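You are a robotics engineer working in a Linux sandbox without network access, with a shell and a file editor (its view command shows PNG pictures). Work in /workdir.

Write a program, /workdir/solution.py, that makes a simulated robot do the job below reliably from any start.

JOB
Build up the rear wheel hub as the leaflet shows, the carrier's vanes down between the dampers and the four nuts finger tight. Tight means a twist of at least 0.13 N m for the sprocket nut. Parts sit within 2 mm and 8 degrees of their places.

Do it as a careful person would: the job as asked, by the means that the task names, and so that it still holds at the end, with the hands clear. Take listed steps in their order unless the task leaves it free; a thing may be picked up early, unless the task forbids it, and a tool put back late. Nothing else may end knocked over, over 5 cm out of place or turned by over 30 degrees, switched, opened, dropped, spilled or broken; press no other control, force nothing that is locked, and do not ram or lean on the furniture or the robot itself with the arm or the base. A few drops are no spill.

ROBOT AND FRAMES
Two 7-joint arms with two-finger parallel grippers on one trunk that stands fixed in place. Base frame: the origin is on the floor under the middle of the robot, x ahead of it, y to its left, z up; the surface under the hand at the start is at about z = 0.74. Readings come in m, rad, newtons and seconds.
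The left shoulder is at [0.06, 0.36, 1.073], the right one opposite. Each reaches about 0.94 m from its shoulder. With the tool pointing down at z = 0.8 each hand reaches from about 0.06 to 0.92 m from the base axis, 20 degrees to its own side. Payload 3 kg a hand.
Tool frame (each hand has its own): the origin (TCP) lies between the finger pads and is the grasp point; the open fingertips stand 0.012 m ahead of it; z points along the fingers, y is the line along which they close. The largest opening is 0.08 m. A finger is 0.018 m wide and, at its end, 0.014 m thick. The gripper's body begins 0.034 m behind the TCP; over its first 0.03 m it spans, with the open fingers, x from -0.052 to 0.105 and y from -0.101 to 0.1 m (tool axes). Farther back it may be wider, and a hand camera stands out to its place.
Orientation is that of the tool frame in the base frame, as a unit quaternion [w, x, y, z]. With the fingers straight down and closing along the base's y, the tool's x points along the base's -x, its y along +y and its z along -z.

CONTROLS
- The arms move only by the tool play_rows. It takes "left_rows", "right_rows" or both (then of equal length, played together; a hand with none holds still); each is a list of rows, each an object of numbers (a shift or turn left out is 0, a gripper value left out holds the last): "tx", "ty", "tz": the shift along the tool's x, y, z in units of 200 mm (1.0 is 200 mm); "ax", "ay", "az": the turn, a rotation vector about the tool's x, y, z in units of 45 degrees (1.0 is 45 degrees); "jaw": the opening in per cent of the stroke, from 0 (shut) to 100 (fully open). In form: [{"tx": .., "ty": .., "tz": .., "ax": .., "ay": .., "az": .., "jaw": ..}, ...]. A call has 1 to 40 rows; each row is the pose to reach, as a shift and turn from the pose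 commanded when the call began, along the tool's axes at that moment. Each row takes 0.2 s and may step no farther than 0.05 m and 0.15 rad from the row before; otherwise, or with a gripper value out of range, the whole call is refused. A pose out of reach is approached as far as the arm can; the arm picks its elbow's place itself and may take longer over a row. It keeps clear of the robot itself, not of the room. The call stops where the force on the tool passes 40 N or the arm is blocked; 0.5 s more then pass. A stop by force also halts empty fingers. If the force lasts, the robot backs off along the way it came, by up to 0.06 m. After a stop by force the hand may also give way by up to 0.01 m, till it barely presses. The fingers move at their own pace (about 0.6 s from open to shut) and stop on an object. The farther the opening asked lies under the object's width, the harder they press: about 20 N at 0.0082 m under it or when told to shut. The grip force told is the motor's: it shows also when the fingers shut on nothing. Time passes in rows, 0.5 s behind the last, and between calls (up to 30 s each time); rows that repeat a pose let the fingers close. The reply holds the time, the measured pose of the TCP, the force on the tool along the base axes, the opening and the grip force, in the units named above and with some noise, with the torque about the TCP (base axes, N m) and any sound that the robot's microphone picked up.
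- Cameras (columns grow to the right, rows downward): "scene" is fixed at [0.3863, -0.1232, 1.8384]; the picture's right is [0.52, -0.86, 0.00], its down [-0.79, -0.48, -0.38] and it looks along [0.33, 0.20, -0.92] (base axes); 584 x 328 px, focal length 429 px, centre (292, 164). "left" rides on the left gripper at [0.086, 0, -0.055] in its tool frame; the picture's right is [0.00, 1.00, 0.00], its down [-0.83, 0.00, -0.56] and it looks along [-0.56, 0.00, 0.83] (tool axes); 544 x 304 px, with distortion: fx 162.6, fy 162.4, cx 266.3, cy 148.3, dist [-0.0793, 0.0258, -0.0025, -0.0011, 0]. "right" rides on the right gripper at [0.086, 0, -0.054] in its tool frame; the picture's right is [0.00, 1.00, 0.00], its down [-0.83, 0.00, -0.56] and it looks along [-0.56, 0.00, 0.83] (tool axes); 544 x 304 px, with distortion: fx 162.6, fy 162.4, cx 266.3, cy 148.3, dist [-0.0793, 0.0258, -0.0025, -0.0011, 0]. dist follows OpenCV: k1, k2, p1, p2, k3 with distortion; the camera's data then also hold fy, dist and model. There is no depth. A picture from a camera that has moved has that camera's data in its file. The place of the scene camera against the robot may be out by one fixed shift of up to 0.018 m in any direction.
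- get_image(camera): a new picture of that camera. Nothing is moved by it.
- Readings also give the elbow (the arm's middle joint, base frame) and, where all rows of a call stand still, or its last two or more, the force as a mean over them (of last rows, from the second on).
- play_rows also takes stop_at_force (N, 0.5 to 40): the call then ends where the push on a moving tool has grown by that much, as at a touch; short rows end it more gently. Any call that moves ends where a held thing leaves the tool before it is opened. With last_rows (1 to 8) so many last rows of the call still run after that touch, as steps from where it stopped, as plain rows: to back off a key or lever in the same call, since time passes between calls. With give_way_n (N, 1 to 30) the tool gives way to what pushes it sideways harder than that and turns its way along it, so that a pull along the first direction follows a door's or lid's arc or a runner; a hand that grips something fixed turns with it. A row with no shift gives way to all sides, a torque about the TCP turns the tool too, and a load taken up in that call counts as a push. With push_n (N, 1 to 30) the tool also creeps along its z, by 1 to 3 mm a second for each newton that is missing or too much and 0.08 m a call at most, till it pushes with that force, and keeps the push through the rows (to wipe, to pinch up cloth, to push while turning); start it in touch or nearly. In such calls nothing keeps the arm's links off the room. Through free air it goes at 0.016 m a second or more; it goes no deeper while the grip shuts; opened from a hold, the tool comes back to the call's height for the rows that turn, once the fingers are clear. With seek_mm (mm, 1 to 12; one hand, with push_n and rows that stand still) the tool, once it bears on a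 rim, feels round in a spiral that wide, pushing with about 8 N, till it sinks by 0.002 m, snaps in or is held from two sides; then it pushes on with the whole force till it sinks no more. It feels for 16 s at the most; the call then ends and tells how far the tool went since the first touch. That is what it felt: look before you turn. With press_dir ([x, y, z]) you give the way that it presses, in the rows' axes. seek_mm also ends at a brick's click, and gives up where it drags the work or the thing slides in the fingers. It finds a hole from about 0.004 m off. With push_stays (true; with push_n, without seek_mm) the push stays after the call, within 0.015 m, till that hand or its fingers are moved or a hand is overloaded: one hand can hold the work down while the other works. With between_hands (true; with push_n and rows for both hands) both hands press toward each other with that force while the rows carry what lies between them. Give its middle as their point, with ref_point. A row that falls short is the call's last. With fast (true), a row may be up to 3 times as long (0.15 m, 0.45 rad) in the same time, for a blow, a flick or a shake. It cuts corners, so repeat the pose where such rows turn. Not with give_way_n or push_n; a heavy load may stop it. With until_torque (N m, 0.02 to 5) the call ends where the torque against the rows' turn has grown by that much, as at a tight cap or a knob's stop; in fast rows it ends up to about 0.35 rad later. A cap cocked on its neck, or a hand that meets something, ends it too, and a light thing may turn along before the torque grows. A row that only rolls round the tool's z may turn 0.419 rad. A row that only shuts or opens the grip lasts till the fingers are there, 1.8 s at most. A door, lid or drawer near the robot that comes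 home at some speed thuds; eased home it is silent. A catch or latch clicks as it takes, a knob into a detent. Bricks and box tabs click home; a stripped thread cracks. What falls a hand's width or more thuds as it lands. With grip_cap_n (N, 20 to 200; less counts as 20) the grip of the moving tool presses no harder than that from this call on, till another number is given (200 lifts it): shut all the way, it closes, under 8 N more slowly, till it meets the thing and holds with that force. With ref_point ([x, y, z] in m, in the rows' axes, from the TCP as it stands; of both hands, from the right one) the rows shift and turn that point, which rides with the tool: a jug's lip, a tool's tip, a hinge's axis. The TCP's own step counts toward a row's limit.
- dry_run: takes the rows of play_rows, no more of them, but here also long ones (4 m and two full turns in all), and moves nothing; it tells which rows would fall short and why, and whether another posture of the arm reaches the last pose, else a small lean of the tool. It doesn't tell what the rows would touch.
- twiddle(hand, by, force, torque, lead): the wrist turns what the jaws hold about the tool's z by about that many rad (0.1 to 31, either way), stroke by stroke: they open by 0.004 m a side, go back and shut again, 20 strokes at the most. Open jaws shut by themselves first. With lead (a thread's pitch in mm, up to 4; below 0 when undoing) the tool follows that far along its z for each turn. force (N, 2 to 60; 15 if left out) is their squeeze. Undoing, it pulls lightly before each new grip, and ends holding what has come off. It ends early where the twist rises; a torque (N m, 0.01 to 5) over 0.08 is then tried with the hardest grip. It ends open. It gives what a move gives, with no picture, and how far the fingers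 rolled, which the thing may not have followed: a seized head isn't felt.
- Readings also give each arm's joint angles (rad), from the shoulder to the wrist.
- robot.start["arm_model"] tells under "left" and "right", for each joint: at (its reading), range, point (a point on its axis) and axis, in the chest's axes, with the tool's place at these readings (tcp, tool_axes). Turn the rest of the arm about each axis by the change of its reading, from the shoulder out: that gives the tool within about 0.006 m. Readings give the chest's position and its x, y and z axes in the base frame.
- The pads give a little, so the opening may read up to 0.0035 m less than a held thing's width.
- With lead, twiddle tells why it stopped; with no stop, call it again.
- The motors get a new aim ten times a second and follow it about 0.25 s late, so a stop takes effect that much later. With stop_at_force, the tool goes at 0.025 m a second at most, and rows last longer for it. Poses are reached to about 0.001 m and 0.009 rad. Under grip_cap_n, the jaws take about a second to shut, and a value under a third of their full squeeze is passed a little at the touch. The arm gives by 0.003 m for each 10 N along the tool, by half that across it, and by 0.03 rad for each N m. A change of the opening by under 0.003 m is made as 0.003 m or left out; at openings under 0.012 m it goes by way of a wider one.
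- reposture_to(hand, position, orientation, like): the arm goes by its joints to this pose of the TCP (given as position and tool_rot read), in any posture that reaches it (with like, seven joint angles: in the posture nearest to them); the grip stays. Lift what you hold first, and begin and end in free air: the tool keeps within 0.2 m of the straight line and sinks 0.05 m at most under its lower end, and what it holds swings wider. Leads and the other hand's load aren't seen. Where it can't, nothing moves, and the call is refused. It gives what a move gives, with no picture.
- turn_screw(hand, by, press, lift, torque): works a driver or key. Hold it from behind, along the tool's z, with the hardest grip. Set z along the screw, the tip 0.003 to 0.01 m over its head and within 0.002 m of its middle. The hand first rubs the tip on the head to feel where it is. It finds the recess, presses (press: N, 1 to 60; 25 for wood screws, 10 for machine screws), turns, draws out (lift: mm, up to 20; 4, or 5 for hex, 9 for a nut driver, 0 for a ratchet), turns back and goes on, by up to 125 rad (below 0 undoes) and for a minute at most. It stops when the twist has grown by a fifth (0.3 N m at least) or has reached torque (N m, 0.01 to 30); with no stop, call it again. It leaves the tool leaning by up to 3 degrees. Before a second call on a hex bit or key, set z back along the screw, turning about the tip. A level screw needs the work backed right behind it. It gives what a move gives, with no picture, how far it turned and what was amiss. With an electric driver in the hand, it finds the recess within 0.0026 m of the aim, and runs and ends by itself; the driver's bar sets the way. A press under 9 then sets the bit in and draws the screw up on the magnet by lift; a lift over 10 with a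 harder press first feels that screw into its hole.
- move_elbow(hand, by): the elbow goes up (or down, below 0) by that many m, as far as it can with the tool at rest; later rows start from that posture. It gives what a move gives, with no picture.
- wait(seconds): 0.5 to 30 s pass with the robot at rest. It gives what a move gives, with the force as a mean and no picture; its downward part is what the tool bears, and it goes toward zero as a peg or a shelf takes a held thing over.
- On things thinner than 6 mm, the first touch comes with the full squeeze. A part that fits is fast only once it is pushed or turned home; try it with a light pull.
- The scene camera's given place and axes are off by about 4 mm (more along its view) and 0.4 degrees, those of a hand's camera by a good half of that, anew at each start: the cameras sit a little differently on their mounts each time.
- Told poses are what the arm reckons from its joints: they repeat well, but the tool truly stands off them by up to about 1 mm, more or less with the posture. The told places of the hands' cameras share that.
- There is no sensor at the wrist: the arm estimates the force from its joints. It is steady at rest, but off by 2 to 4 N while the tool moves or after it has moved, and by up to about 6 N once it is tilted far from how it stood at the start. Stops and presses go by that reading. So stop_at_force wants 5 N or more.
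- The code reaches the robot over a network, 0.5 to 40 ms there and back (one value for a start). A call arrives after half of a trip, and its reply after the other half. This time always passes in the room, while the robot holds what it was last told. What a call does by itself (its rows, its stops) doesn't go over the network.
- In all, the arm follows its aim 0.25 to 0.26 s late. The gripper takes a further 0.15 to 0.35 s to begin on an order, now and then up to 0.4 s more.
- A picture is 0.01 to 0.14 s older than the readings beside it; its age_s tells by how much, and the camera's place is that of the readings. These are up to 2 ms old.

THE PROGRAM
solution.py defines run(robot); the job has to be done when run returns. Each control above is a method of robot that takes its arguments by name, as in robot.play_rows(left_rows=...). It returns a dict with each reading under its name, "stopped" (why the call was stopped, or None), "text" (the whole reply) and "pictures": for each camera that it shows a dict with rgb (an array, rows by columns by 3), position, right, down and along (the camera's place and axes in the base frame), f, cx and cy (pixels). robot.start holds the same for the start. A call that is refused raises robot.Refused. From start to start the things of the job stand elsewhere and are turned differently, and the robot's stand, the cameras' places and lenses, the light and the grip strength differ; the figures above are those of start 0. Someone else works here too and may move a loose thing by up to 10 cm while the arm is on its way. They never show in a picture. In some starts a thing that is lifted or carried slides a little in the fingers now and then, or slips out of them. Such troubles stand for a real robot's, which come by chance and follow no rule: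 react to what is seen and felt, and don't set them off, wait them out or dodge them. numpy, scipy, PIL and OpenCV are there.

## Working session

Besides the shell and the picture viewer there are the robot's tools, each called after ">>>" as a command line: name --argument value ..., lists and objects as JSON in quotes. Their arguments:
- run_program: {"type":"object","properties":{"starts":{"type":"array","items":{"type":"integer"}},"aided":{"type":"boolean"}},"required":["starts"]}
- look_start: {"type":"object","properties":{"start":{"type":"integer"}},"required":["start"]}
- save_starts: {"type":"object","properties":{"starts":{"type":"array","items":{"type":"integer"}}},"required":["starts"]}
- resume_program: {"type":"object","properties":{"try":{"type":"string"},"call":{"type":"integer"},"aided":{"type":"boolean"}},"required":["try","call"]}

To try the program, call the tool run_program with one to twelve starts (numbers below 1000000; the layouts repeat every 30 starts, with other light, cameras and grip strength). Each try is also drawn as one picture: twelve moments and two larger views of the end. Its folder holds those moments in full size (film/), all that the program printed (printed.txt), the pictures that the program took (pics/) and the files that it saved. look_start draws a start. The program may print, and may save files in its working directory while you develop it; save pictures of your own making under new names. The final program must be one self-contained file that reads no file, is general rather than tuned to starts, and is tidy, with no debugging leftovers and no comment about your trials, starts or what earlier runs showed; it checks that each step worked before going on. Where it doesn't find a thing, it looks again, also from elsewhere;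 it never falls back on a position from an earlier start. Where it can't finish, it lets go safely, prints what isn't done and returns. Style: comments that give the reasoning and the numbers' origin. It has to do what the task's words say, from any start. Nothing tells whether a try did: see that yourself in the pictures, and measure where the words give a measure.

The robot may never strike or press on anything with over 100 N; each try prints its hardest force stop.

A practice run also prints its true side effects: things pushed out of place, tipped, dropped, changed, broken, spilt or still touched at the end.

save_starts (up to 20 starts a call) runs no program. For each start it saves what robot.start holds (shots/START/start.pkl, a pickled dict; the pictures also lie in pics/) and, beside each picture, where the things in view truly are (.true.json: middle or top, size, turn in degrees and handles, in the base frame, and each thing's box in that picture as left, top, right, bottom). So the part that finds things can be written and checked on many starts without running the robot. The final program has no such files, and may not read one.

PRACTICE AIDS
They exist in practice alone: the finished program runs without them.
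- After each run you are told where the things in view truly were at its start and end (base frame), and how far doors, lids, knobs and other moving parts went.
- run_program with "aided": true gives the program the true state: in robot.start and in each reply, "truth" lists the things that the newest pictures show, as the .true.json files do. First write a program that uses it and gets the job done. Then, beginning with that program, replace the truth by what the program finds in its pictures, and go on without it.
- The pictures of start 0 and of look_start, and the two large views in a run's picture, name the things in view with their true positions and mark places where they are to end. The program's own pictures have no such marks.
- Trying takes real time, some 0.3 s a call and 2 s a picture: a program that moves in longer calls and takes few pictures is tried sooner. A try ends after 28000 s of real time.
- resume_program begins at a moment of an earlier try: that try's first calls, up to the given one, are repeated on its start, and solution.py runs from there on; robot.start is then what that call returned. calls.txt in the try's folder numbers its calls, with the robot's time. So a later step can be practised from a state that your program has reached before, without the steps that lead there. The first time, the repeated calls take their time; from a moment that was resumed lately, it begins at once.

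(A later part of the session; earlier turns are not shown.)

```bash
cd /workdir; sed -n 331,800p src/60_job.py; cat exp/dev.py
```

```text
        self.loose.remove(part)
        self.load, self.held = part, shift(miss[0], 0, miss[2]) @ inverse(grasp)
        self.move(shift(z=25) @ arm.aim, pace=10, rest=0)

    # ------------------------------------------------------------ fitting a part

    def see_load(self, view):
        """Corrects the part's pose in the hand by a picture."""
        shape = self.load.shape
        if abs(self.arm.opening - HANDLING[shape].width) > 3:
            raise Setback(f'the {shape.name} has slipped')
        frame = upright((view.tool @ self.held)[:3, 3], tool_yaw(view.tool))
        expected = inverse(frame) @ view.tool @ self.held
        pose = identify(shape, [expected], [view.seen_from(frame)], 4, (2, 1, 0.4, 0.3, 0.5, 2))
        if pose is not None:
            self.held = inverse(view.tool) @ frame @ pose

    def over(self, seat, height):
        """The tool's pose that has the part this far over its seat."""
        return self.hub @ seat @ shift(z=height) @ inverse(self.held)

    def sight(self, seat, height, travel=False):
        """Holds the part this far over its seat, and looks at both."""
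        for _ in range(3):
            (self.travel if travel else self.move)(self.over(seat, height))
            view = self.arm.look()
            self.see_load(view)
            if self.see_hub(view):
                return
            self.find_hub()
            travel = True
        raise Setback('the hub is not seen clearly')

    def insert(self, seat):
        """Brings the part down to where it is let go."""
        arm, shape = self.arm, self.load.shape
        handling = HANDLING[shape]
        high = arm.table + TRAVEL - self.over(seat, 0)[2, 3]
        self.sight(seat, high, travel=True)
        for attempt in range(3):
            if high > handling.entry + 25 or attempt:
                self.sight(seat, handling.entry + 8)
            self.move(self.over(seat, handling.entry + 3), pace=10)
            arm.home_in(self.over(seat, handling.entry + 3), 0.4, 3)
            goal = self.over(seat, handling.release)
            # Slowly while it finds its way on, then as fast as a guarded move goes.
            first = self.over(seat, max(handling.entry - 8, handling.release))
            if self.lower(first, 2) > 1.8 and attempt:
                arm.press(12, 1.0, seek_mm=3)
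            if arm.tool[2, 3] - first[2, 3] < 1.8 and (first[2, 3] - goal[2, 3] < 1 or self.lower(goal, 5) < 1.8):
                return
            self.move(shift(z=self.over(seat, handling.entry + 8)[2, 3] - arm.aim[2, 3]) @ arm.aim, pace=10)
        raise Setback(f'the {shape.name} does not go in')

    def spin(self, angle, sink=0.0):
        rows = math.ceil(abs(angle) / 23.5)     # a row may roll by 24 degrees
        stopped = self.arm.play([self.arm.aim @ shift(z=sink * k / rows) @ turn(z=angle * k / rows) for k in range(1, rows + 1)])
        if stopped:
            raise Setback(stopped)

    def screw(self, seat):
        """Runs the nut down by half turns, till it stays put and the fingers ride over its corners.

        That takes the grip (about 20 N) times the nut's side (9.8 mm): 0.2 N m, and more with friction.
        """
        arm, height, tight = self.arm, HANDLING[NUT].release, 0
        self.move(self.over(seat, height - 0.8), free=False)
        flats = arm.opening
        for stroke in range(20):
            # Read at two angles 30 degrees apart, one of which is near a corner.
            openings = []
            for angle in (150, 30) if height < 3 else (180,):
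                self.spin(angle, PITCH * angle / 360)
                openings.append(arm.opening)
            tight = tight + 1 if max(openings) > flats + 1.2 else 0
            arm.set_jaw(25)
            if tight == 2:
                return
            self.spin(-180)
            arm.correct_aim()
            height = max(height - PITCH / 2, 0.0)
            self.move(self.over(seat, height), rest=0)
            arm.set_jaw(0)
        raise Setback('the nut does not get tight')

    def verify(self, shape, seat):
        """Feels for the part's top, which also presses it home. The bearing is out of the fingers' reach and is looked at."""
        handling, yaw = HANDLING[shape], tool_yaw(self.arm.aim)
        if handling.probe:
            opening, level = handling.probe
            top = (self.hub @ seat)[:3, 3] + level * UP
            self.move(tool_at(top + (TIP + 12) * UP, yaw), pace=10, rest=0)
            error = self.feel(top, yaw, opening, 12) - top[2]
        else:
            view = self.check_hub()
            poses = [self.hub @ seat @ shift(z=z) for z in range(0, 61, 4)]
            pose = identify(shape, poses, [view], 2, (0.5, 0.5, 5, 1, 1, 1), self.in_the_way(shape, view))
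            error = math.inf if pose is None else pose[2, 3] - poses[0][2, 3]
        if abs(error) > 2:
            raise Setback(f'the {shape.name} is {error:.1f} off its seat')

    def fit(self, shape, seat):
        self.take(shape, seat)
        cost, seat = self.placing(self.arm, shape, seat, self.held)
        self.insert(seat)
        self.load = None
        if shape is NUT:
            self.screw(seat)
        else:
            self.arm.set_jaw(HANDLING[shape].width + 11)
        self.verify(shape, seat)
        self.fitted.append((shape, seat))
        return True

    # ------------------------------------------------------------ mishaps

    def let_go(self):
        """Puts what the hand holds back where it came from, and draws the hand up."""
        arm, part = self.arm, self.load
        arm.lose_aim()
        if part and arm.opening > HANDLING[part.shape].width - 3:
            tool = part.pose @ inverse(self.held)
            self.travel(shift(z=15) @ tool)
            self.lower(tool, 5)
            self.loose.append(part)
        elif part:
            self.hints[part.shape] = arm.tool[:2, 3]
        self.load = None
        arm.set_jaw(min(arm.opening + 10, STROKE))
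        arm.go(at_least(arm.aim, arm.table + LOOKOUT))

    def persist(self, what, attempt, after_setback=None, tries=6):
        """Repeats the attempt till it tells that it has worked."""
        for _ in range(tries):
            try:
                if attempt():
                    return
            except Setback as why:
                print(f'Trying again to {what}: {why}')
                self.let_go()
                if after_setback:
                    after_setback()
        raise Stuck(f'could not {what}')

    def build(self):
        self.set_up()
        for shape, seats in STEPS:
            for seat in seats:
                self.persist(f'fit a {shape.name}', lambda: self.fit(shape, seat))

    def finish(self):
        if self.load:
            self.let_go()
        self.use(self.arm)
        self.park()


def run(robot):
    job = Job(robot)
    try:
        job.build()
    except (Stuck, Setback, robot.Refused) as why:
        print('Stopped:', why)
    try:
        job.finish()
    except (Setback, robot.Refused) as why:
        print('The hands could not be cleared:', why)
    undone = [f'{job.missing(shape)} x {shape.name}' for shape, _ in STEPS if job.missing(shape)]
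    print('Not fitted: ' + ', '.join(undone) if undone else 'The hub is built up and the nuts are tight.')


# ======== development helpers
import pickle, os, sys, time, traceback
LOG, FITS, TR = [], [], open('trace.txt', 'w')
COUNT = [0]
def tr(*a): print(*a, file=TR, flush=True)
_print = print
def print(*a, **k):
    _print(*a, **k)
    if 'file' not in k: _print('>>>', *a, file=TR, flush=True)
_look, _play, _refine, _run = Arm.look, Arm.play, refine, run
def fmt(T): return '%s yaw %.2f lean %s' % (np.round(T[:3, 3], 2), yaw_of(T), np.round(np.degrees(T[:2, 2]), 2))
def look(self, tag=''):
    v = _look(self)
    tag = tag or sys._getframe(1).f_code.co_name
    LOG.append(dict(tag=tag, side=self.side, pose=v.pose.copy(), tool=v.tool.copy(), blinds=v.blinds, lens=v.lens, dist=v.distortion, image=v.image.round().clip(0, 255).astype(np.uint8), opening=self.opening, truth=LAST.get('truth')))
    v.index = len(LOG) - 1
    tr(' look', v.index, tag, 'call', COUNT[0])
    return v
def play(self, poses, jaw=None, **o):
    s = _play(self, poses, jaw, **o)
    r = self.reply
    extra = [l for l in r['text'].split('\n') if not l.startswith(('left', 'right', 'chest', 'clock', 'stopped in', 'truth'))]
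    tr('  %s c%d t%.1f n%d' % (self.side[0], COUNT[0], r['clock'], len(poses)), np.round(self.tool[:3, 3], 1), 'y%.1f' % tool_yaw(self.tool), 'err', np.round(self.tool[:3, 3] - poses[-1][:3, 3], 1), 'F', self.force, 'op %.1f/%.0f' % (self.opening, r[self.side + '_grasp_force']), o or '', (s or '')[:110], extra or '')
    return s
def refine(shape, pose, views, slack, others=(), *a, **k):
    T, q = _refine(shape, pose, views, slack, others, *a, **k)
    f = sys._getframe(1); names = []
    while f and len(names) < 3: names.append(f.f_code.co_name); f = f.f_back
    idx = [getattr(v, 'index', -1) for v in views]
    FITS.append(dict(shape=shape.name, pose=T, q=q, views=idx, poses=[v.pose.copy() for v in views], who=names))
    if 'find' not in names or q >= shape.sure: tr('   fit#%d' % (len(FITS) - 1), shape.name, names[1], idx, fmt(T), 'q %.2f' % q)
    return T, q
Arm.look, Arm.play = look, play
SHAPES = {s.name: s for s in (HUB, *HANDLING)}
def keep(name, obj): pickle.dump(obj, open(name + '.pkl', 'wb'))
def fetch(run, name): return pickle.load(open('/workdir/runs/%s/%s.pkl' % (run, name), 'rb'))
STATES = {}
def snapshot(job):
    STATES[COUNT[0]] = dict(hub=job.hub, fitted=[(s.name, p) for s, p in job.fitted], loose=[(p.shape.name, p.pose, p.blocked, p.misses) for p in job.loose], hints={s.name: h for s, h in job.hints.items()},
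        arm=job.arm.side, arms=[(inverse(a.told_mount) @ a.mount, a.table, a.parked) for a in job.arms])
def restore(job, run, call):
    s = fetch(run, 'states')[call]; COUNT[0] += call
    job.hub = s['hub']; job.fitted = [(SHAPES[n], p) for n, p in s['fitted']]; job.loose = [Part(SHAPES[n], *r) for n, *r in s['loose']]; job.hints = {SHAPES[n]: h for n, h in s['hints'].items()}
    job.arm = job.arms[s['arm'] == 'right']
    for a, (m, t, p) in zip(job.arms, s['arms']): a.mount, a.table, a.parked = a.told_mount @ m, t, p
def wrap(name, before=None):
    f = getattr(Job, name)
    def g(self, *a, **k):
        if before: before(self, *a)
        r = f(self, *a, **k)
        if name in ('lower', 'feel'): tr('   %s -> %.2f' % (name, r if name == 'lower' else r - a[0][2]))
        return r
    setattr(Job, name, g)
def on_fit(job, shape, seat):
    snapshot(job); tr('== fit', shape.name, np.round(seat[:3, 3]), 'call', COUNT[0], 'real %.0f' % (time.time() - T0), 'loose', ' '.join('%s%d' % (n[:3], sum(p.shape.name == n for p in job.loose)) for n in SHAPES))
wrap('fit', on_fit); wrap('lower'); wrap('feel')
LAST = {}
T0 = time.time()
class Counting:
    def __init__(self, robot): self._r = robot; self.start = robot.start; self.Refused = robot.Refused
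    def __getattr__(self, name):
        f = getattr(self._r, name)
        def g(**k):
            COUNT[0] += 1; r = f(**k); LAST.clear(); LAST.update(r); return r
        return g
def run(robot):
    robot = Counting(robot)
    for side in ('left', 'right'):
        if side not in robot.start.get('pictures', {}):
            robot.start.setdefault('pictures', {})[side] = robot.get_image(camera=side)['pictures'][side]
    try:
        globals().get('body_', _run)(robot)
    except Exception:
        print(traceback.format_exc()[-900:])
    finally:
        keep('log', LOG); keep('fits', FITS); keep('states', STATES)
        print('real %.0f s, sim %.0f s, %d calls, %d looks' % (time.time() - T0, LAST.get('clock', 0), COUNT[0], len(LOG)))
```

```bash
cd /workdir; cat dev/lib.py dev/seq.py; ls runs/024_start0; grep -n '>>>\|== fit' runs/024_start0/trace.txt | cut -c1-200
```

```text
import glob, pickle, sys, json
for f in sorted(glob.glob('/workdir/src/[1-4]*.py')): exec(compile(open(f).read(), f, 'exec'))
def qR(q): return Rotation.from_quat([q[1], q[2], q[3], q[0]]).as_matrix()
def oldview(e, mount=np.zeros(6)):
    p = e['pic']; T = np.eye(4); C = np.stack([p['right'], p['down'], p['along']], 1)
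    T[:3, :3] = Rotation.from_matrix(C).as_matrix(); T[:3, 3] = p['position'] * 1000
    T = T @ shift(*mount[:3]) @ turn(*mount[3:])
    h = e['cam']; tool = np.eye(4); tool[:3, :3] = qR(e['last'][h + '_tool_rot']); tool[:3, 3] = np.array(e['last'][h + '_position']) * 1000
    w = e['last'][h + '_opening'] * 500
    bl = [carry_solid(tool, block(box(-11, 11, *sorted((s * (w - 2), s * (w + 30)))), -40, 13)) for s in (1, -1)]
    v = View(p, T, bl); v.rgb = p['rgb']; return v
def draw(v, shape, pose, others=(), size=500, zoom=None, text=''):
    P, n = v.edges_of(shape, pose, others)
    uv = v.project(P) if len(P) else v.project(pose[None, :3, 3])
    c = (uv.min(0) + uv.max(0)) / 2
    s = zoom or min(10, size / (1.25 * max((uv.max(0) - uv.min(0)).max(), 1)))
    M = np.float32([[-s, 0, c[0] * s + size / 2], [0, -s, c[1] * s + size / 2]])
    im = cv2.warpAffine(np.clip(v.image, 0, 255).astype(np.uint8), M, (size, size), flags=cv2.INTER_CUBIC)
    if len(P):
        off, st = v.nearest_edges(P, n, shape.tone, 1.2)
        for p, o, t in zip(uv, off, st):
            q = (M[:, :2] @ p + M[:, 2]) * 16
            cv2.circle(im, (int(q[0]), int(q[1])), 18, (0, 255, 255) if abs(o) < 0.7 and t > 3 else (255, 0, 255), -1, cv2.LINE_AA, 4)
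    cv2.putText(im, text, (4, 16), 0, 0.5, (255, 255, 0), 1)
    return im
def tile(ims, cols):
    ims = list(ims)
    while len(ims) % cols: ims.append(np.zeros_like(ims[0]))
    return np.vstack([np.hstack(ims[i:i + cols]) for i in range(0, len(ims), cols)])
def show(f, im): cv2.imwrite(f, im[:, :, ::-1])
def fmt(T): return '%s yaw %.2f lean %s' % (np.round(T[:3, 3], 2), yaw_of(T), np.round(np.degrees(T[:2, 2]), 2))
def logview(e):
    v = View.__new__(View); v.pose, v.blinds, v.lens, v.distortion, v.image, v.tool = e['pose'].copy(), e['blinds'], e['lens'], e['dist'], e['image'].astype(np.float32), e['tool']
    return v
def getlog(run): return pickle.load(open(glob.glob('/workdir/runs/%s*/log.pkl' % run)[0], 'rb'))
# seq.py run out tagfilter... : crops about the TCP of logged looks
from lib import *
run, out = sys.argv[1:3]; tags = sys.argv[3:]
ims = []
for i, e in enumerate(getlog(run)):
    if tags and e['tag'] not in tags and str(i) not in tags: continue
    v = logview(e); c = v.project(carry(v.tool, [(0, 0, 12)]))[0]; s = 3.2; size = 400
    M = np.float32([[-s, 0, c[0] * s + size / 2], [0, -s, c[1] * s + size / 2]])
    im = cv2.warpAffine(e['image'], M, (size, size), flags=cv2.INTER_CUBIC)
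    cv2.putText(im, '%d %s' % (i, e['tag']), (4, 16), 0, 0.5, (255, 255, 0), 1); ims.append(im)
show(out, tile(ims, 4))
calls.txt
film
film.png
fits.pkl
log.pkl
pics
printed.txt
solution.py
states.pkl
trace.txt
133:== fit bearing [0. 0. 7.] call 58 real 116 loose hub0 bea1 dam8 car1 spr1 was6 nut5 col0
164:== fit damper [41. 17.  9.] call 77 real 135 loose hub0 bea0 dam8 car1 spr1 was6 nut5 col0
221:== fit damper [ 41. -17.   9.] call 114 real 166 loose hub0 bea0 dam7 car1 spr1 was6 nut5 col0
256:== fit damper [17. 41.  9.] call 137 real 184 loose hub0 bea0 dam6 car1 spr1 was6 nut5 col0
289:== fit damper [ 17. -41.   9.] call 158 real 202 loose hub0 bea0 dam5 car1 spr1 was6 nut5 col0
322:== fit damper [-17.  41.   9.] call 179 real 220 loose hub0 bea0 dam4 car1 spr1 was6 nut5 col0
355:== fit damper [-17. -41.   9.] call 200 real 240 loose hub0 bea0 dam3 car1 spr1 was6 nut5 col0
401:== fit damper [-41.  17.   9.] call 230 real 268 loose hub0 bea0 dam2 car1 spr1 was6 nut5 col0
434:== fit damper [-41. -17.   9.] call 251 real 288 loose hub0 bea0 dam1 car1 spr1 was6 nut5 col0
471:== fit carrier [ 0.  0. 16.] call 276 real 311 loose hub0 bea0 dam0 car1 spr1 was6 nut5 col0
527:>>> Trying again to fit a carrier: the carrier does not go in
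534:== fit carrier [ 0.  0. 16.] call 320 real 361 loose hub0 bea0 dam0 car1 spr1 was6 nut5 col0
568:== fit sprocket [ 0.  0. 22.] call 343 real 385 loose hub0 bea0 dam0 car0 spr1 was6 nut5 col0
606:>>> Trying again to fit a sprocket: the hub is not seen clearly
612:== fit sprocket [ 0.  0. 22.] call 371 real 422 loose hub0 bea0 dam0 car0 spr1 was6 nut5 col0
613:>>> Trying again to fit a sprocket: the sprocket is out of reach
616:== fit sprocket [ 0.  0. 22.] call 373 real 423 loose hub0 bea0 dam0 car0 spr1 was6 nut5 col0
1035:>>> Stopped: no sprocket is to be found
1037:>>> Not fitted: 1 x sprocket, 4 x washer, 4 x nut, 1 x collar
1038:>>> real 667 s, sim 793 s, 457 calls, 115 looks
```

```bash
cd /workdir; grep -n '>>>\|== fit' runs/024_start5/trace.txt | cut -c1-200; grep -n '>>>\|== fit' runs/024_start6/trace.txt | cut -c1-200;  grep -n '>>>\|== fit' runs/024_start20/trace.txt | cut -c1-200
```

```text
124:== fit bearing [0. 0. 7.] call 57 real 122 loose hub0 bea1 dam8 car1 spr1 was4 nut5 col1
157:== fit damper [41. 17.  9.] call 78 real 143 loose hub0 bea0 dam8 car1 spr1 was4 nut5 col1
192:== fit damper [ 41. -17.   9.] call 101 real 163 loose hub0 bea0 dam7 car1 spr1 was4 nut5 col1
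248:>>> Trying again to fit a damper: the damper does not go in
255:== fit damper [ 41. -17.   9.] call 144 real 199 loose hub0 bea0 dam7 car1 spr1 was4 nut5 col1
307:>>> Trying again to fit a damper: the damper does not go in
314:== fit damper [ 41. -17.   9.] call 183 real 232 loose hub0 bea0 dam7 car1 spr1 was4 nut5 col1
366:>>> Trying again to fit a damper: the damper does not go in
373:== fit damper [ 41. -17.   9.] call 222 real 265 loose hub0 bea0 dam7 car1 spr1 was4 nut5 col1
428:>>> Trying again to fit a damper: the damper does not go in
435:== fit damper [ 41. -17.   9.] call 264 real 302 loose hub0 bea0 dam7 car1 spr1 was4 nut5 col1
493:>>> Trying again to fit a damper: the damper does not go in
500:== fit damper [ 41. -17.   9.] call 309 real 338 loose hub0 bea0 dam7 car1 spr1 was4 nut5 col1
553:>>> Trying again to fit a damper: the damper does not go in
560:>>> Stopped: could not fit a damper
562:>>> Not fitted: 7 x damper, 1 x carrier, 1 x sprocket, 4 x washer, 4 x nut, 1 x collar
563:>>> real 373 s, sim 516 s, 350 calls, 62 looks
38:>>> Trying again to gauge the hub: the hub is not where it was
56:>>> Trying again to gauge the hub: the hub is not where it was
74:>>> Trying again to gauge the hub: the hub is not where it was
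92:>>> Trying again to gauge the hub: the hub is not where it was
110:>>> Trying again to gauge the hub: the hub is not where it was
128:>>> Trying again to gauge the hub: the hub is not where it was
136:>>> Stopped: could not gauge the hub
138:>>> Not fitted: 1 x bearing, 8 x damper, 1 x carrier, 1 x sprocket, 4 x washer, 4 x nut, 1 x collar
139:>>> real 130 s, sim 240 s, 110 calls, 35 looks
21:>>> Trying again to bring the hub within reach: stopped in row 33 (right hand): the held thing left the tool; the commanded pose is now the measured one
42:>>> Trying again to bring the hub within reach: the fingers missed the rib
64:>>> Trying again to bring the hub within reach: stopped in row 13 (right hand): the held thing left the tool; the commanded pose is now the measured one
202:== fit bearing [0. 0. 7.] call 97 real 159 loose hub0 bea1 dam8 car1 spr1 was4 nut6 col1
212:>>> Trying again to fit a bearing: the fingers met something by the bearing
215:== fit bearing [0. 0. 7.] call 105 real 167 loose hub0 bea1 dam8 car1 spr1 was4 nut6 col1
225:>>> Trying again to fit a bearing: the fingers met something by the bearing
228:== fit bearing [0. 0. 7.] call 113 real 174 loose hub0 bea1 dam8 car1 spr1 was4 nut6 col1
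238:>>> Trying again to fit a bearing: the fingers met something by the bearing
241:== fit bearing [0. 0. 7.] call 121 real 181 loose hub0 bea1 dam8 car1 spr1 was4 nut6 col1
874:>>> Stopped: no bearing is to be found
876:>>> Not fitted: 1 x bearing, 8 x damper, 1 x carrier, 1 x sprocket, 4 x washer, 4 x nut, 1 x collar
877:>>> real 778 s, sim 733 s, 205 calls, 74 looks
```

```bash
cd /workdir; sed -n 1,255p runs/024_start5/trace.txt | cut -c1-220 | sed -n '1,40p;124,255p'
```

```text
  l c1 t2.6 n10 [600.  480.3 949.9] y-0.0 err [ 0.   0.3 -0.1] F [ 0.6 -1.  -1. ] op 79.9/0   
  r c2 t5.5 n12 [ 7.402e+02 -2.000e-01  9.019e+02] y-0.0 err [ 0.2 -0.2 -0.1] F [-1.8 -0.4  1.1] op 79.9/0   
 look 0 look_from call 3
   fit#2 hub find [0] [ 837.32 -136.33  806.16] yaw 2.07 lean [0.2 0.2] q 0.78
  r c4 t11.4 n9 [ 760.4 -157.9  902.4] y-44.0 err [-0.   0.6  0.4] F [-0.1 -1.   1.6] op 79.9/0   
 look 1 calibrate call 5
  r c6 t14.2 n11 [ 760.4 -158.8  902.3] y15.9 err [-0.  -0.3  0.3] F [ 0.  -1.4 -0.5] op 79.9/0   
 look 2 calibrate call 7
  r c8 t17.0 n11 [ 760.2 -158.5  901.9] y76.4 err [-0.2 -0.  -0.1] F [ 0.6 -1.5 -0.8] op 79.9/0   
 look 3 calibrate call 9
   fit#3 hub <genexpr> [2] [ 837.59 -135.25  806.35] yaw 2.95 lean [-0.35  0.18] q 0.69
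   fit#4 hub <genexpr> [3] [ 835.56 -134.66  807.36] yaw 2.28 lean [-0.42  0.7 ] q 0.65
   fit#5 hub calibrate [1] [ 837.48 -136.56  806.72] yaw 2.68 lean [ 0.32 -0.31] q 0.81
   fit#6 hub calibrate [2] [ 837.59 -135.25  806.35] yaw 2.95 lean [-0.35  0.18] q 0.69
   fit#7 hub calibrate [3] [ 835.56 -134.66  807.36] yaw 2.28 lean [-0.42  0.7 ] q 0.65
  r c10 t22.0 n14 [ 789.7 -138.1  832.2] y2.6 err [-0.5  0.2 -0.5] F [ 0.3 -0.5 -0.5] op 13.5/0   
  r c11 t23.8 n6 [ 790.7 -138.3  808. ] y2.6 err [ 0.5 -0.   0.3] F [ 0.8 -2.1  3.7] op 13.5/0 {'stop_at_force': 7}  
   lower -> 0.35
  r c12 t24.9 n1 [ 790.7 -138.1  807.9] y2.7 err [0.4 0.2 0.1] F [-0.1 -0.2  0.3] op 7.3/30   
  r c13 t33.5 n40 [ 602.6 -114.4  810.7] y2.0 err [ 7.6 -3.9  2.9] F [18.5 -5.9  3.4] op 7.3/30   
  r c14 t34.6 n3 [ 592.3 -112.3  810.9] y2.0 err [ 7.  -3.2  3.1] F [15.1 -5.6  3.7] op 7.3/29   
  r c15 t35.6 n2 [ 592.3 -112.3  810.9] y2.0 err [ 2.2 -2.5  3.1] F [ 2.1 -5.   5.5] op 7.3/30   
  r c16 t37.1 n1 [ 593.4 -112.2  811.8] y1.9 err [ 3.3 -2.4  4. ] F [ 3.4 -0.3  1.7] op 14.2/0   
  r c17 t38.3 n3 [ 591.  -110.1  898.8] y2.5 err [-2.5  2.1 -3.2] F [-0.9 -1.7 -0.5] op 14.2/0   
  r c18 t40.0 n6 [ 616.9 -105.9  898.1] y0.9 err [-3.1  2.1 -3.9] F [-0.2 -1.5  0. ] op 79.9/0   
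 look 4 look_from call 19
   fit#8 hub find [4] [ 640.25 -110.91  807.89] yaw 1.52 lean [-0.09  0.08] q 0.76
  r c20 t44.8 n13 [ 599.1 -480.1  949.9] y-0.3 err [-0.9 -0.1 -0.1] F [ 0.6 -2.3  0.3] op 79.9/0   
  l c21 t49.0 n18 [ 640.2 -111.6  902. ] y50.8 err [-0.  -0.7  0. ] F [ 0.7 -1.  -0.4] op 79.9/0   
 look 5 calibrate call 22
  l c23 t52.6 n15 [ 640.8 -110.7  901.7] y-38.8 err [ 0.6  0.2 -0.3] F [ 1.1  0.2 -0.7] op 79.9/0   
 look 6 calibrate call 24
  l c25 t56.2 n15 [ 639.9 -110.8  902.1] y-128.8 err [-0.3  0.1  0.1] F [ 0.7 -1.6  0.2] op 79.9/0   
 look 7 calibrate call 26
  l c27 t59.8 n15 [ 639.9 -111.1  902.1] y140.8 err [-0.3 -0.2  0.1] F [ 0.4  0.3 -0.4] op 79.9/0   
 look 8 calibrate call 28
   fit#9 hub <genexpr> [7] [ 637.93 -110.04  804.75] yaw 1.59 lean [-0.05 -0.48] q 0.78
   fit#10 hub <genexpr> [8] [ 641.3  -107.95  804.89] yaw 1.70 lean [-0.25 -0.05] q 0.80
   fit#11 hub calibrate [5] [ 643.46 -111.12  804.9 ] yaw 1.52 lean [-0.26  0.29] q 0.78
   fit#12 hub calibrate [6] [ 639.74 -113.21  805.47] yaw 1.63 lean [ 0.27 -0.32] q 0.82
== fit bearing [0. 0. 7.] call 57 real 122 loose hub0 bea1 dam8 car1 spr1 was4 nut5 col1
  r c58 t153.8 n11 [ 668.1 -518.2  803.2] y-44.9 err [-0.3  0.6 -0.4] F [-0.8 -1.9 -0.3] op 79.9/0   
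 look 17 take call 59
   fit#260 bearing examine [17] [ 640.   -489.77  757.77] yaw -0.01 lean [0.02 0.  ] q 1.00
  r c60 t155.2 n4 [ 640.8 -489.3  785.5] y-44.9 err [ 0.8  0.5 -0.3] F [ 1.5 -1.6 -0.8] op 55.8/0   
 look 18 take call 61
   fit#261 bearing examine [17, 18] [ 639.78 -489.71  758.33] yaw -0.02 lean [ 0.1  -0.08] q 0.97
  r c62 t157.0 n4 [ 639.8 -489.4  761.6] y-44.9 err [0.  0.3 0.3] F [ 0.4 -0.4 -0.3] op 55.8/0 {'stop_at_force': 7}  
   lower -> 0.27
  r c63 t158.8 n1 [ 639.7 -489.2  761.6] y-45.3 err [-0.1  0.4  0.2] F [ 0.8 -1.1 -0.5] op 33.3/30   
  r c64 t160.0 n3 [ 640.2 -490.2  786.8] y-45.2 err [ 0.4 -0.6  0.4] F [-0.3  0.1 -2.9] op 33.3/30   
  r c65 t161.3 n4 [ 639.5 -490.2  927.4] y-45.2 err [-0.3 -0.6  0.3] F [ 1.9 -2.6 -2. ] op 33.3/30   
  r c66 t164.5 n13 [ 641.5 -111.5  928.6] y16.1 err [ 1.5 -0.8  1.5] F [ 1.1 -1.6 -2.1] op 33.3/30   
 look 19 sight call 67
   fit#262 bearing see_load [19] [-0.19 -0.24 -0.04] yaw 45.00 lean [-0.14 -0.03] q 0.82
   fit#263 hub see_hub [19] [ 640.31 -110.58  806.84] yaw 1.14 lean [0.07 0.15] q 0.74
  r c68 t165.7 n2 [ 639.8 -111.   893.4] y16.1 err [-0.2 -0.6 -0. ] F [ 0.9 -0.9 -1. ] op 33.3/30   
 look 20 sight call 69
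   fit#264 bearing see_load [20] [ 0.06 -0.04 -0.02] yaw 44.99 lean [-0.17 -0.01] q 0.85
   fit#265 hub see_hub [20] [ 640.5  -110.63  806.98] yaw 1.13 lean [0.06 0.03] q 0.75
  r c70 t167.0 n2 [ 640.8 -110.3  888.6] y16.1 err [0.7 0.1 0.2] F [ 0.5 -1.3 -1.2] op 33.3/30   
  r c71 t167.7 n1 [ 640.3 -110.6  888.5] y16.1 err [ 0.6 -0.1  0.2] F [-0.4 -1.3 -1.1] op 33.3/30   
  r c72 t168.6 n1 [ 639.8 -110.5  888.9] y16.4 err [ 0.2 -0.1  0.6] F [ 0.  -1.7 -1.9] op 33.3/30   
  r c73 t170.5 n7 [ 640.  -110.6  877.7] y16.4 err [-0.1 -0.2  0.3] F [ 0.3 -1.8 -3.1] op 33.3/30 {'stop_at_force': 7}  
   lower -> 0.27
  r c74 t173.1 n10 [ 640.  -110.7  835.8] y16.4 err [-0.1 -0.3  0.4] F [-0.5 -0.5 -0.7] op 33.3/29 {'stop_at_force': 7}  
   lower -> 0.37
  r c75 t174.0 n1 [ 640.  -110.7  835.9] y16.4 err [-0.1 -0.2  0.4] F [-0.6 -0.3 -0.4] op 45.5/0   
  r c76 t174.9 n2 [ 639.6 -110.4  901.9] y16.4 err [-0.5  0.1 -0.2] F [ 1.6 -0.4 -1.1] op 45.5/0   
  r c77 t176.3 n4 [ 640.1 -110.5  902.3] y23.3 err [-0.4  0.1  0.2] F [-0.6 -1.  -0.1] op 79.9/0   
 look 21 check_hub call 78
   fit#266 hub see_hub [21] [ 640.23 -110.58  806.9 ] yaw 0.86 lean [-0.02 -0.03] q 0.74
   fit#267 bearing verify [21] [ 639.25 -110.99  814.54] yaw 60.86 lean [0.06 0.18] q 0.94
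== fit damper [41. 17.  9.] call 78 real 143 loose hub0 bea0 dam8 car1 spr1 was4 nut5 col1
  r c79 t179.4 n9 [733.1  50.  833.4] y16.4 err [-0.1 -0.1 -0.1] F [ 0.4 -1.6  0. ] op 79.9/0   
 look 22 take call 80
   fit#268 damper examine [22] [707.11  48.74 767.88] yaw -6.70 lean [-0.   -0.03] q 1.00
  r c81 t180.7 n3 [713.9  45.5 799.1] y15.5 err [0.3 0.4 0.2] F [-0.6 -1.6 -0.2] op 47.9/0   
 look 23 take call 82
   fit#269 damper examine [22, 23] [707.11  48.62 768.58] yaw -6.69 lean [-0.04 -0.08] q 0.97
  r c83 t182.5 n4 [713.4  44.9 774.7] y15.6 err [-0.2 -0.   0.1] F [-0.8 -1.9  1.3] op 47.9/0 {'stop_at_force': 7}  
   lower -> 0.12
  r c84 t184.2 n1 [713.8  44.6 775. ] y15.5 err [ 0.3 -0.3  0.4] F [ 0.  -0.8 -0.1] op 33.7/30   
  r c85 t185.3 n3 [713.9  44.7 799.2] y15.5 err [ 0.4 -0.2 -0.4] F [ 0.2 -1.2  0.5] op 33.7/30   
  r c86 t186.7 n4 [713.6  44.8 926.4] y15.6 err [ 0.1 -0.1 -0.7] F [ 0.1  0.1 -1.3] op 33.7/30   
  r c87 t188.6 n7 [688.2 -93.5 926.7] y45.8 err [ 0.  -0.5 -0.4] F [-1.3 -0.8 -1.4] op 33.7/30   
 look 24 sight call 88
   fit#270 damper see_load [24] [ 1.02 -0.26 -0.67] yaw -20.53 lean [-0.18 -0.23] q 0.92
   fit#271 hub see_hub [24] [ 640.27 -110.43  807.07] yaw 1.15 lean [-0.01 -0.33] q 0.70
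  r c89 t190.1 n3 [687.3 -93.7 855.1] y44.5 err [ 0.1 -0.3 -0.5] F [-0.3 -1.8 -0.2] op 33.7/30   
 look 25 sight call 90
   fit#272 damper see_load [25] [-0.01  0.22 -0.23] yaw -20.95 lean [-0.25  0.1 ] q 0.87
   fit#273 hub see_hub [25] [ 640.13 -110.44  807.17] yaw 1.48 lean [-0.02  0.01] q 0.68
  r c91 t191.5 n2 [687.4 -93.5 850.7] y45.0 err [ 0.3 -0.3 -0.1] F [ 1.  -1.3 -0.6] op 33.7/30   
  r c92 t192.2 n1 [686.5 -93.  850.8] y44.9 err [-0.5  0.  -0.1] F [ 1.2 -1.4 -0.8] op 33.7/30   
  r c93 t193.0 n1 [688.1 -93.  850.4] y45.0 err [ 0.5  0.2 -0.6] F [ 0.9 -1.9 -0.6] op 33.7/30   
  r c94 t193.9 n1 [686.7 -93.3 851.3] y44.4 err [ 0.1  0.1 -0.1] F [ 0.9 -1.1 -1.8] op 33.7/30   
  r c95 t195.8 n7 [687.  -93.2 839.8] y44.4 err [-0.1  0.  -0. ] F [ 1.1 -1.4  1.2] op 33.7/30 {'stop_at_force': 7}  
   lower -> -0.03
  r c96 t196.9 n3 [687.9 -92.5 831. ] y45.0 err [ 0.8  0.7 -0.3] F [ 3.4 -0.2 -0.8] op 33.7/29 {'stop_at_force': 7}  
   lower -> -0.33
  r c97 t198.1 n1 [687.  -93.4 831.2] y45.0 err [-0.3 -0.4 -0. ] F [ 0.4 -1.6 -0.7] op 45.5/0   
  r c98 t199.0 n2 [680.6 -92.7 839.7] y45.0 err [ 0.3 -0.1  0.2] F [ 0.5 -1.7 -0.8] op 45.5/0   
  r c99 t200.8 n4 [680.4 -92.6 839.5] y45.0 err [ 0.1 -0.   0. ] F [ 0.8 -2.1 -1.2] op 0.0/23   
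  r c100 t202.1 n4 [680.6 -92.7 829.4] y45.0 err [ 0.3 -0.1  0.4] F [-0.2 -1.1 -0.1] op 0.0/23 {'stop_at_force': 7}  
   lower -> 0.40
  r c101 t204.1 n7 [680.5 -92.6 827.6] y45.0 err [ 0.1 -0.  -1.5] F [-3.6 -3.7 10.2] op 0.0/24 {'push_n': 10}  
   feel -> 0.10
== fit damper [ 41. -17.   9.] call 101 real 163 loose hub0 bea0 dam7 car1 spr1 was4 nut5 col1
  r c102 t205.2 n2 [679.9 -93.  900.4] y45.1 err [-0.6 -0.4 -1.7] F [-0.6 -2.6 -0.9] op 0.0/24   
  r c103 t208.3 n13 [ 599.1 -480.2  947.3] y0.0 err [-0.9 -0.2 -2.7] F [ 0.8 -1.7 -0.7] op 79.9/0   
  l c104 t211.7 n14 [690.  169.3 820. ] y-32.7 err [-0.8 -0.4  0.4] F [0.3 0.1 0.6] op 79.9/0   
 look 26 take call 105
   fit#274 damper examine [26] [649.34 189.55 768.71] yaw -10.39 lean [0.04 0.02] q 1.00
  l c106 t213.2 n4 [656.7 191.1 799.6] y-33.2 err [ 0.1 -0.1 -0.1] F [ 0.7 -1.2 -1.1] op 47.9/0   
 look 27 take call 107
   fit#275 damper examine [26, 27] [649.42 189.58 768.48] yaw -10.52 lean [0.04 0.02] q 1.00
  l c108 t215.1 n4 [657.1 191.4 774.4] y-33.2 err [ 0.4  0.2 -0.1] F [-0.2 -0.8  0.4] op 47.9/0 {'stop_at_force': 7}  
   lower -> -0.08
  l c109 t216.7 n1 [656.8 191.1 774.6] y-33.3 err [-0.1 -0.2  0.1] F [ 0.6 -1.1  0.4] op 33.7/30   
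  l c110 t217.9 n3 [656.3 191.2 799.6] y-33.2 err [-0.6 -0.1  0.1] F [ 0.1 -0.9 -1.1] op 33.7/30   
  l c111 t219.2 n4 [656.4 191.7 927.2] y-33.2 err [-0.5  0.4 -0.2] F [ 1.7 -0.6 -2.4] op 33.7/30   
  l c112 t222.0 n11 [ 687.4 -125.4  928.8] y-43.4 err [-1.4  0.7  1.4] F [-0.2  0.2 -0.1] op 33.7/30   
 look 28 sight call 113
   fit#276 damper see_load [28] [ 1.15  0.27 -0.28] yaw 20.35 lean [-0.23  0.24] q 1.00
   fit#277 hub see_hub [28] [ 640.51 -110.22  807.2 ] yaw 1.60 lean [0.08 0.23] q 0.80
  l c114 t223.5 n3 [ 688.6 -124.4  855.4] y-41.5 err [0.5 0.5 0.2] F [ 0.3 -0.9 -0.7] op 33.7/30   
 look 29 sight call 115
   fit#278 damper see_load [29] [-0.26 -0.03  0.11] yaw 19.95 lean [-0.31 -0.21] q 0.91
   fit#279 hub see_hub [29] [ 640.55 -110.51  807.29] yaw 1.74 lean [ 0.08 -0.19] q 0.78
  l c116 t224.8 n2 [ 688.5 -125.4  850.6] y-41.0 err [ 0.1 -0.2  0.5] F [-0.6 -0.7 -0.4] op 33.7/30   
  l c117 t226.8 n7 [ 688.4 -125.3  839.1] y-41.0 err [-0.  -0.1  0. ] F [ 0.2 -0.7  0.6] op 33.7/30 {'stop_at_force': 7}  
   lower -> 0.01
  l c118 t228.1 n3 [ 688.7 -125.5  835.2] y-40.6 err [ 0.3 -0.3  4.6] F [ 0.5 -1.1  0.8] op 33.7/30 {'stop_at_force': 7} stopped in row 3 (left hand): the force on the tool changed by as much as was asked; the commanded 
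  l c119 t229.2 n2 [ 688.7 -125.5  835.2] y-40.6 err [ 0.3 -0.3  4.6] F [ 0.3 -1.1  1. ] op 33.7/30 {'stop_at_force': 7} stopped in row 2 (left hand): the force on the tool changed by as much as was asked; the commanded 
   lower -> 4.61
  l c120 t230.5 n4 [ 688.7 -125.5  855.1] y-40.5 err [-0.  0.  0.] F [-0.2  0.3 -2. ] op 33.7/30   
  l c121 t231.5 n2 [ 688.7 -125.5  855. ] y-41.0 err [ 0.3 -0.3 -0.1] F [ 0.1  0.9 -1.8] op 33.7/30   
 look 30 sight call 122
   fit#280 damper see_load [30] [-0.07  0.03  0.05] yaw 20.07 lean [ 0.08 -0.19] q 0.98
   fit#281 hub see_hub [30] [ 640.39 -110.48  807.21] yaw 1.90 lean [-0.05 -0.14] q 0.79
  l c123 t232.7 n2 [ 688.  -124.7  850.8] y-41.0 err [-0.3  0.4  0.8] F [ 0.5  0.  -1.1] op 33.7/30   
  l c124 t233.5 n1 [ 689.  -125.7  849.7] y-40.5 err [ 0.5 -0.3  0.2] F [ 0.3 -0.3 -0.1] op 33.7/30   
  l c125 t234.2 n1 [ 688.2 -124.9  849.7] y-40.5 err [ 0.3 -0.  -0.2] F [ 0.2 -0.1 -1. ] op 33.7/30   
  l c126 t236.2 n7 [ 688.9 -125.5  839. ] y-40.5 err [ 0.6 -0.4 -0. ] F [ 0.4 -0.2 -0.7] op 33.7/30 {'stop_at_force': 7}  
   lower -> -0.03
  l c127 t237.4 n3 [ 688.7 -125.6  835.3] y-40.6 err [ 0.4 -0.5  4.8] F [ 0.8 -0.8  0.4] op 33.7/30 {'stop_at_force': 7} stopped in row 3 (left hand): the force on the tool changed by as much as was asked; the commanded 
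  l c128 t238.6 n2 [ 688.7 -125.6  835.3] y-40.6 err [ 0.4 -0.5  4.8] F [ 1.  -0.7  0.3] op 33.7/30 {'stop_at_force': 7} stopped in row 2 (left hand): the force on the tool changed by as much as was asked; the commanded 
   lower -> 4.77
  l c129 t239.7 n3 [ 688.8 -125.3  855. ] y-40.5 err [ 0.1  0.3 -0. ] F [-1.1 -0.6 -2.2] op 33.7/30   
  l c130 t240.7 n2 [ 688.8 -125.3  855. ] y-40.5 err [ 0.5 -0.2 -0. ] F [-1.1 -0.6 -2.2] op 33.7/30   
 look 31 sight call 131
   fit#282 damper see_load [31] [-0.08 -0.01  0.05] yaw 20.08 lean [-0.03 -0.13] q 0.98
   fit#283 hub see_hub [31] [ 640.56 -110.4   807.41] yaw 1.92 lean [-0.05 -0.1 ] q 0.77
  l c132 t242.0 n2 [ 688.2 -124.5  850.3] y-41.0 err [-0.4  0.6  0.3] F [ 0.7 -1.2 -1.6] op 33.7/30   
  l c133 t242.7 n1 [ 688.8 -125.5  849.8] y-40.5 err [-0. -0.  0.] F [-0.5  0.4 -0.7] op 33.7/30   
  l c134 t243.4 n1 [ 688.8 -125.6  850. ] y-40.5 err [ 0.2 -0.5  0. ] F [ 0.8 -0.5 -0.9] op 33.7/30   
  l c135 t244.2 n1 [ 688.1 -125.3  850.2] y-40.5 err [-0.3 -0.7  0.3] F [ 1.4  0.2 -0.4] op 33.7/30   
  l c136 t246.1 n7 [ 688.6 -125.4  839.1] y-40.5 err [ 0.  -0.3  0.1] F [ 0.3  0.3 -0.1] op 33.7/30 {'stop_at_force': 7}  
   lower -> 0.12
  l c137 t247.4 n3 [ 689.  -125.5  835.3] y-40.7 err [ 0.4 -0.4  4.8] F [0.9 0.4 1.1] op 33.7/30 {'stop_at_force': 7} stopped in row 3 (left hand): the force on the tool changed by as much as was asked; the commanded pos
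  l c138 t248.4 n2 [ 689.  -125.5  835.3] y-40.7 err [ 0.4 -0.4  4.8] F [1.1 0.4 1.5] op 33.7/30 {'stop_at_force': 7} stopped in row 2 (left hand): the force on the tool changed by as much as was asked; the commanded pos
   lower -> 4.82
  l c139 t249.7 n4 [ 689.  -125.6  854.9] y-40.5 err [-0.  -0.1 -0.1] F [ 1.7 -1.2 -1.6] op 33.7/30   
>>> Trying again to fit a damper: the damper does not go in
  l c140 t250.7 n2 [ 688.6 -125.3  927.1] y-40.5 err [-0.4  0.3 -0.3] F [ 0.4  0.  -0.8] op 33.7/30   
  l c141 t254.0 n14 [656.7 191.8 789.9] y-30.9 err [0.7 0.3 0.2] F [-0.2 -0.7 -0.3] op 33.7/30   
  l c142 t255.6 n5 [656.4 191.1 774.9] y-30.3 err [ 0.4 -0.4  0.2] F [-0.7 -0.6  0.5] op 33.7/30 {'stop_at_force': 7}  
   lower -> 0.24
  l c143 t256.5 n1 [656.4 191.1 774.8] y-30.3 err [ 0.2 -0.2  0. ] F [-0.6 -0.8  0.3] op 43.6/0   
  l c144 t258.0 n5 [656.  191.4 902.5] y-30.3 err [-0.2  0.1  0.1] F [ 1.2 -0.4 -0.4] op 43.6/0   
== fit damper [ 41. -17.   9.] call 144 real 199 loose hub0 bea0 dam7 car1 spr1 was4 nut5 col1
```

```bash
cd /workdir; sed -n '164,470p' runs/024_start0/trace.txt | cut -c1-170 | grep -A1 'stop_at_force\|== fit' | grep -v '^--\|look\|fit#' | grep -B1 -A0 'lower\|== fit' | grep -v '^--' | grep -v ' 7[67][0-9]\.[0-9 ]\] ' | cut -c1-150; grep 'see_hub' runs/024_start0/trace.txt | sed -n '3,5p'
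```

```text
== fit damper [41. 17.  9.] call 77 real 135 loose hub0 bea0 dam8 car1 spr1 was6 nut5 col0
   lower -> 0.07
  l c95 t193.8 n7 [688.5  84.  838.9] y2.6 err [-0.1  0.2  0. ] F [ 0.5 -0.5  0.7] op 34.0/20 {'stop_at_force': 7}  
   lower -> 0.01
  l c97 t195.8 n2 [689.   84.1 833.2] y3.0 err [0.4 0.3 2.8] F [0.1 0.6 4.9] op 34.0/19 {'stop_at_force': 7}  
   lower -> 2.81
  l c102 t201.3 n7 [688.9  83.2 838.7] y3.0 err [ 0.  -0.3 -0.2] F [1.2 0.2 1.2] op 34.0/20 {'stop_at_force': 7}  
   lower -> -0.21
  l c103 t202.5 n3 [689.4  83.5 832.5] y2.7 err [ 0.5 -0.   2.1] F [1.2 0.9 4.8] op 34.0/19 {'stop_at_force': 7}  
   lower -> 2.09
  l c108 t208.0 n7 [688.7  83.6 838.4] y2.7 err [-0.2 -0.  -0.5] F [0.  0.1 1.4] op 34.0/20 {'stop_at_force': 7}  
   lower -> -0.52
  l c109 t209.1 n3 [689.5  83.7 829.8] y2.7 err [ 0.6  0.1 -0.6] F [0.4 0.2 0.9] op 34.0/20 {'stop_at_force': 7}  
   lower -> -0.62
  l c113 t214.4 n4 [685.5  78.7 828.3] y2.9 err [-0.   0.1 -0.2] F [-0.2 -0.3  0.3] op 0.0/15 {'stop_at_force': 7}  
   lower -> -0.20
== fit damper [ 41. -17.   9.] call 114 real 166 loose hub0 bea0 dam7 car1 spr1 was6 nut5 col0
   lower -> -0.55
  l c131 t235.7 n7 [693.1  46.  838.5] y-42.1 err [0.3 0.3 0.3] F [-0.2  0.4 -0.8] op 34.0/20 {'stop_at_force': 7}  
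   lower -> 0.25
  l c132 t236.8 n3 [692.9  45.4 830.5] y-42.2 err [ 0.1 -0.3  0.8] F [ 2.  -0.4  0.4] op 34.0/19 {'stop_at_force': 7}  
   lower -> 0.75
  l c136 t242.1 n4 [686.3  44.9 828.5] y-42.2 err [-0.1 -0.   0. ] F [ 0.3 -0.2 -0.3] op 0.0/15 {'stop_at_force': 7}  
   lower -> 0.00
== fit damper [17. 41.  9.] call 137 real 184 loose hub0 bea0 dam6 car1 spr1 was6 nut5 col0
   lower -> -0.13
  l c152 t263.1 n7 [661.  108.5 838.8] y47.5 err [ 0.7 -0.3  0.5] F [ 0.7  0.2 -0.2] op 34.3/20 {'stop_at_force': 7}  
   lower -> 0.51
  l c153 t264.2 n3 [660.6 108.8 830. ] y47.5 err [0.3 0.  0.2] F [ 2.6  2.4 -0.1] op 34.0/20 {'stop_at_force': 7}  
   lower -> 0.21
  l c157 t269.3 n4 [660.6 101.8 828.3] y47.4 err [-0.4 -0.4 -0.2] F [-0.3 -0.1 -0.6] op 0.0/14 {'stop_at_force': 7}  
   lower -> -0.20
== fit damper [ 17. -41.   9.] call 158 real 202 loose hub0 bea0 dam5 car1 spr1 was6 nut5 col0
   lower -> -0.20
  l c173 t290.3 n7 [661.9  13.8 839.3] y-45.8 err [ 0.1 -0.3  0.8] F [-1.  -0.2 -0.4] op 34.3/21 {'stop_at_force': 7}  
   lower -> 0.84
  l c174 t291.5 n3 [662.4  13.7 830.7] y-45.7 err [ 0.6 -0.4  0.7] F [ 0.2 -2.3  1.4] op 34.0/20 {'stop_at_force': 7}  
   lower -> 0.74
  l c178 t296.6 n4 [662.5  21.  828.5] y-45.6 err [-0.  0.  0.] F [0.4 0.3 0.8] op 0.0/15 {'stop_at_force': 7}  
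   lower -> 0.00
== fit damper [-17.  41.   9.] call 179 real 220 loose hub0 bea0 dam4 car1 spr1 was6 nut5 col0
   lower -> -0.07
  l c194 t320.0 n7 [627.2 109.8 837.8] y-44.6 err [-0.2  0.5 -0.2] F [-0.2 -0.1  0.4] op 34.0/20 {'stop_at_force': 7}  
   lower -> -0.23
  l c195 t321.2 n3 [627.9 108.8 829.2] y-44.6 err [ 0.5 -0.5 -0.3] F [-0.1  0.9 -0.3] op 34.0/20 {'stop_at_force': 7}  
   lower -> -0.33
  l c199 t326.5 n4 [627.7 101.4 828.7] y-44.6 err [ 0.1 -0.2  0.2] F [-0.3 -1.7 -0.2] op 0.0/16 {'stop_at_force': 7}  
   lower -> 0.20
== fit damper [-17. -41.   9.] call 200 real 240 loose hub0 bea0 dam3 car1 spr1 was6 nut5 col0
   lower -> 0.04
  l c215 t348.9 n7 [624.1  16.7 839.3] y-91.6 err [0.  0.3 0.3] F [-0.2 -0.4 -0.8] op 34.0/20 {'stop_at_force': 7}  
   lower -> 0.28
  l c217 t351.0 n2 [624.   15.2 834.3] y-91.6 err [-0.1 -1.2  3.8] F [-2.  -2.8  4.6] op 34.0/20 {'stop_at_force': 7}  
   lower -> 3.78
  l c224 t358.2 n7 [624.6  16.4 838. ] y-91.3 err [ 0.1  0.1 -1.1] F [-2.  -1.  -0.7] op 34.3/20 {'stop_at_force': 7}  
   lower -> -1.12
  l c225 t359.3 n3 [624.4  15.  831.3] y-91.3 err [-0.1 -1.3  0.7] F [-3.4 -3.4  1.5] op 34.0/20 {'stop_at_force': 7}  
   lower -> 0.68
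  l c229 t364.6 n4 [629.6  20.4 828.2] y-91.3 err [-0.   0.3 -0.3] F [-2.2  0.2  0.2] op 0.0/16 {'stop_at_force': 7}  
   lower -> -0.30
== fit damper [-41.  17.   9.] call 230 real 268 loose hub0 bea0 dam2 car1 spr1 was6 nut5 col0
   lower -> -0.13
  l c245 t389.1 n7 [600.   82.5 838.5] y1.3 err [0.3 0.5 0.3] F [-0.2 -1.1 -1.6] op 34.3/20 {'stop_at_force': 7}  
   lower -> 0.33
  l c246 t390.3 n3 [599.9  82.5 829.9] y1.3 err [0.2 0.5 0.2] F [-1.1  0.  -1. ] op 34.3/20 {'stop_at_force': 7}  
   lower -> 0.23
  l c250 t395.4 n4 [604.3  76.1 828.7] y1.0 err [ 0.1 -0.7  0.2] F [-0.7  0.4  0. ] op 0.0/16 {'stop_at_force': 7}  
   lower -> 0.20
== fit damper [-41. -17.   9.] call 251 real 288 loose hub0 bea0 dam1 car1 spr1 was6 nut5 col0
   lower -> 0.17
  l c269 t422.0 n7 [597.8  43.8 838.1] y-135.4 err [-0.1  0.2 -0.1] F [-0.5 -2.4 -0.1] op 34.3/19 {'stop_at_force': 7}  
   lower -> -0.13
  l c271 t424.0 n2 [597.9  43.1 829.3] y-135.3 err [ 0.  -0.5 -0.4] F [-0.9 -2.9  0. ] op 34.3/19 {'stop_at_force': 7}  
   lower -> -0.43
  l c275 t429.1 n4 [605.3  43.6 828.6] y-135.3 err [0.3 0.4 0.1] F [0.5 0.3 0.1] op 0.0/16 {'stop_at_force': 7}  
   lower -> 0.10
   fit#267 hub see_hub [21] [646.16  61.58 807.26] yaw 0.84 lean [0.06 0.15] q 0.73
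   fit#272 hub see_hub [24] [645.06  60.95 806.29] yaw 0.85 lean [-0.12  0.3 ] q 0.80
   fit#274 hub see_hub [25] [644.96  61.15 806.56] yaw 1.01 lean [ 0.11 -0.16] q 0.77
```

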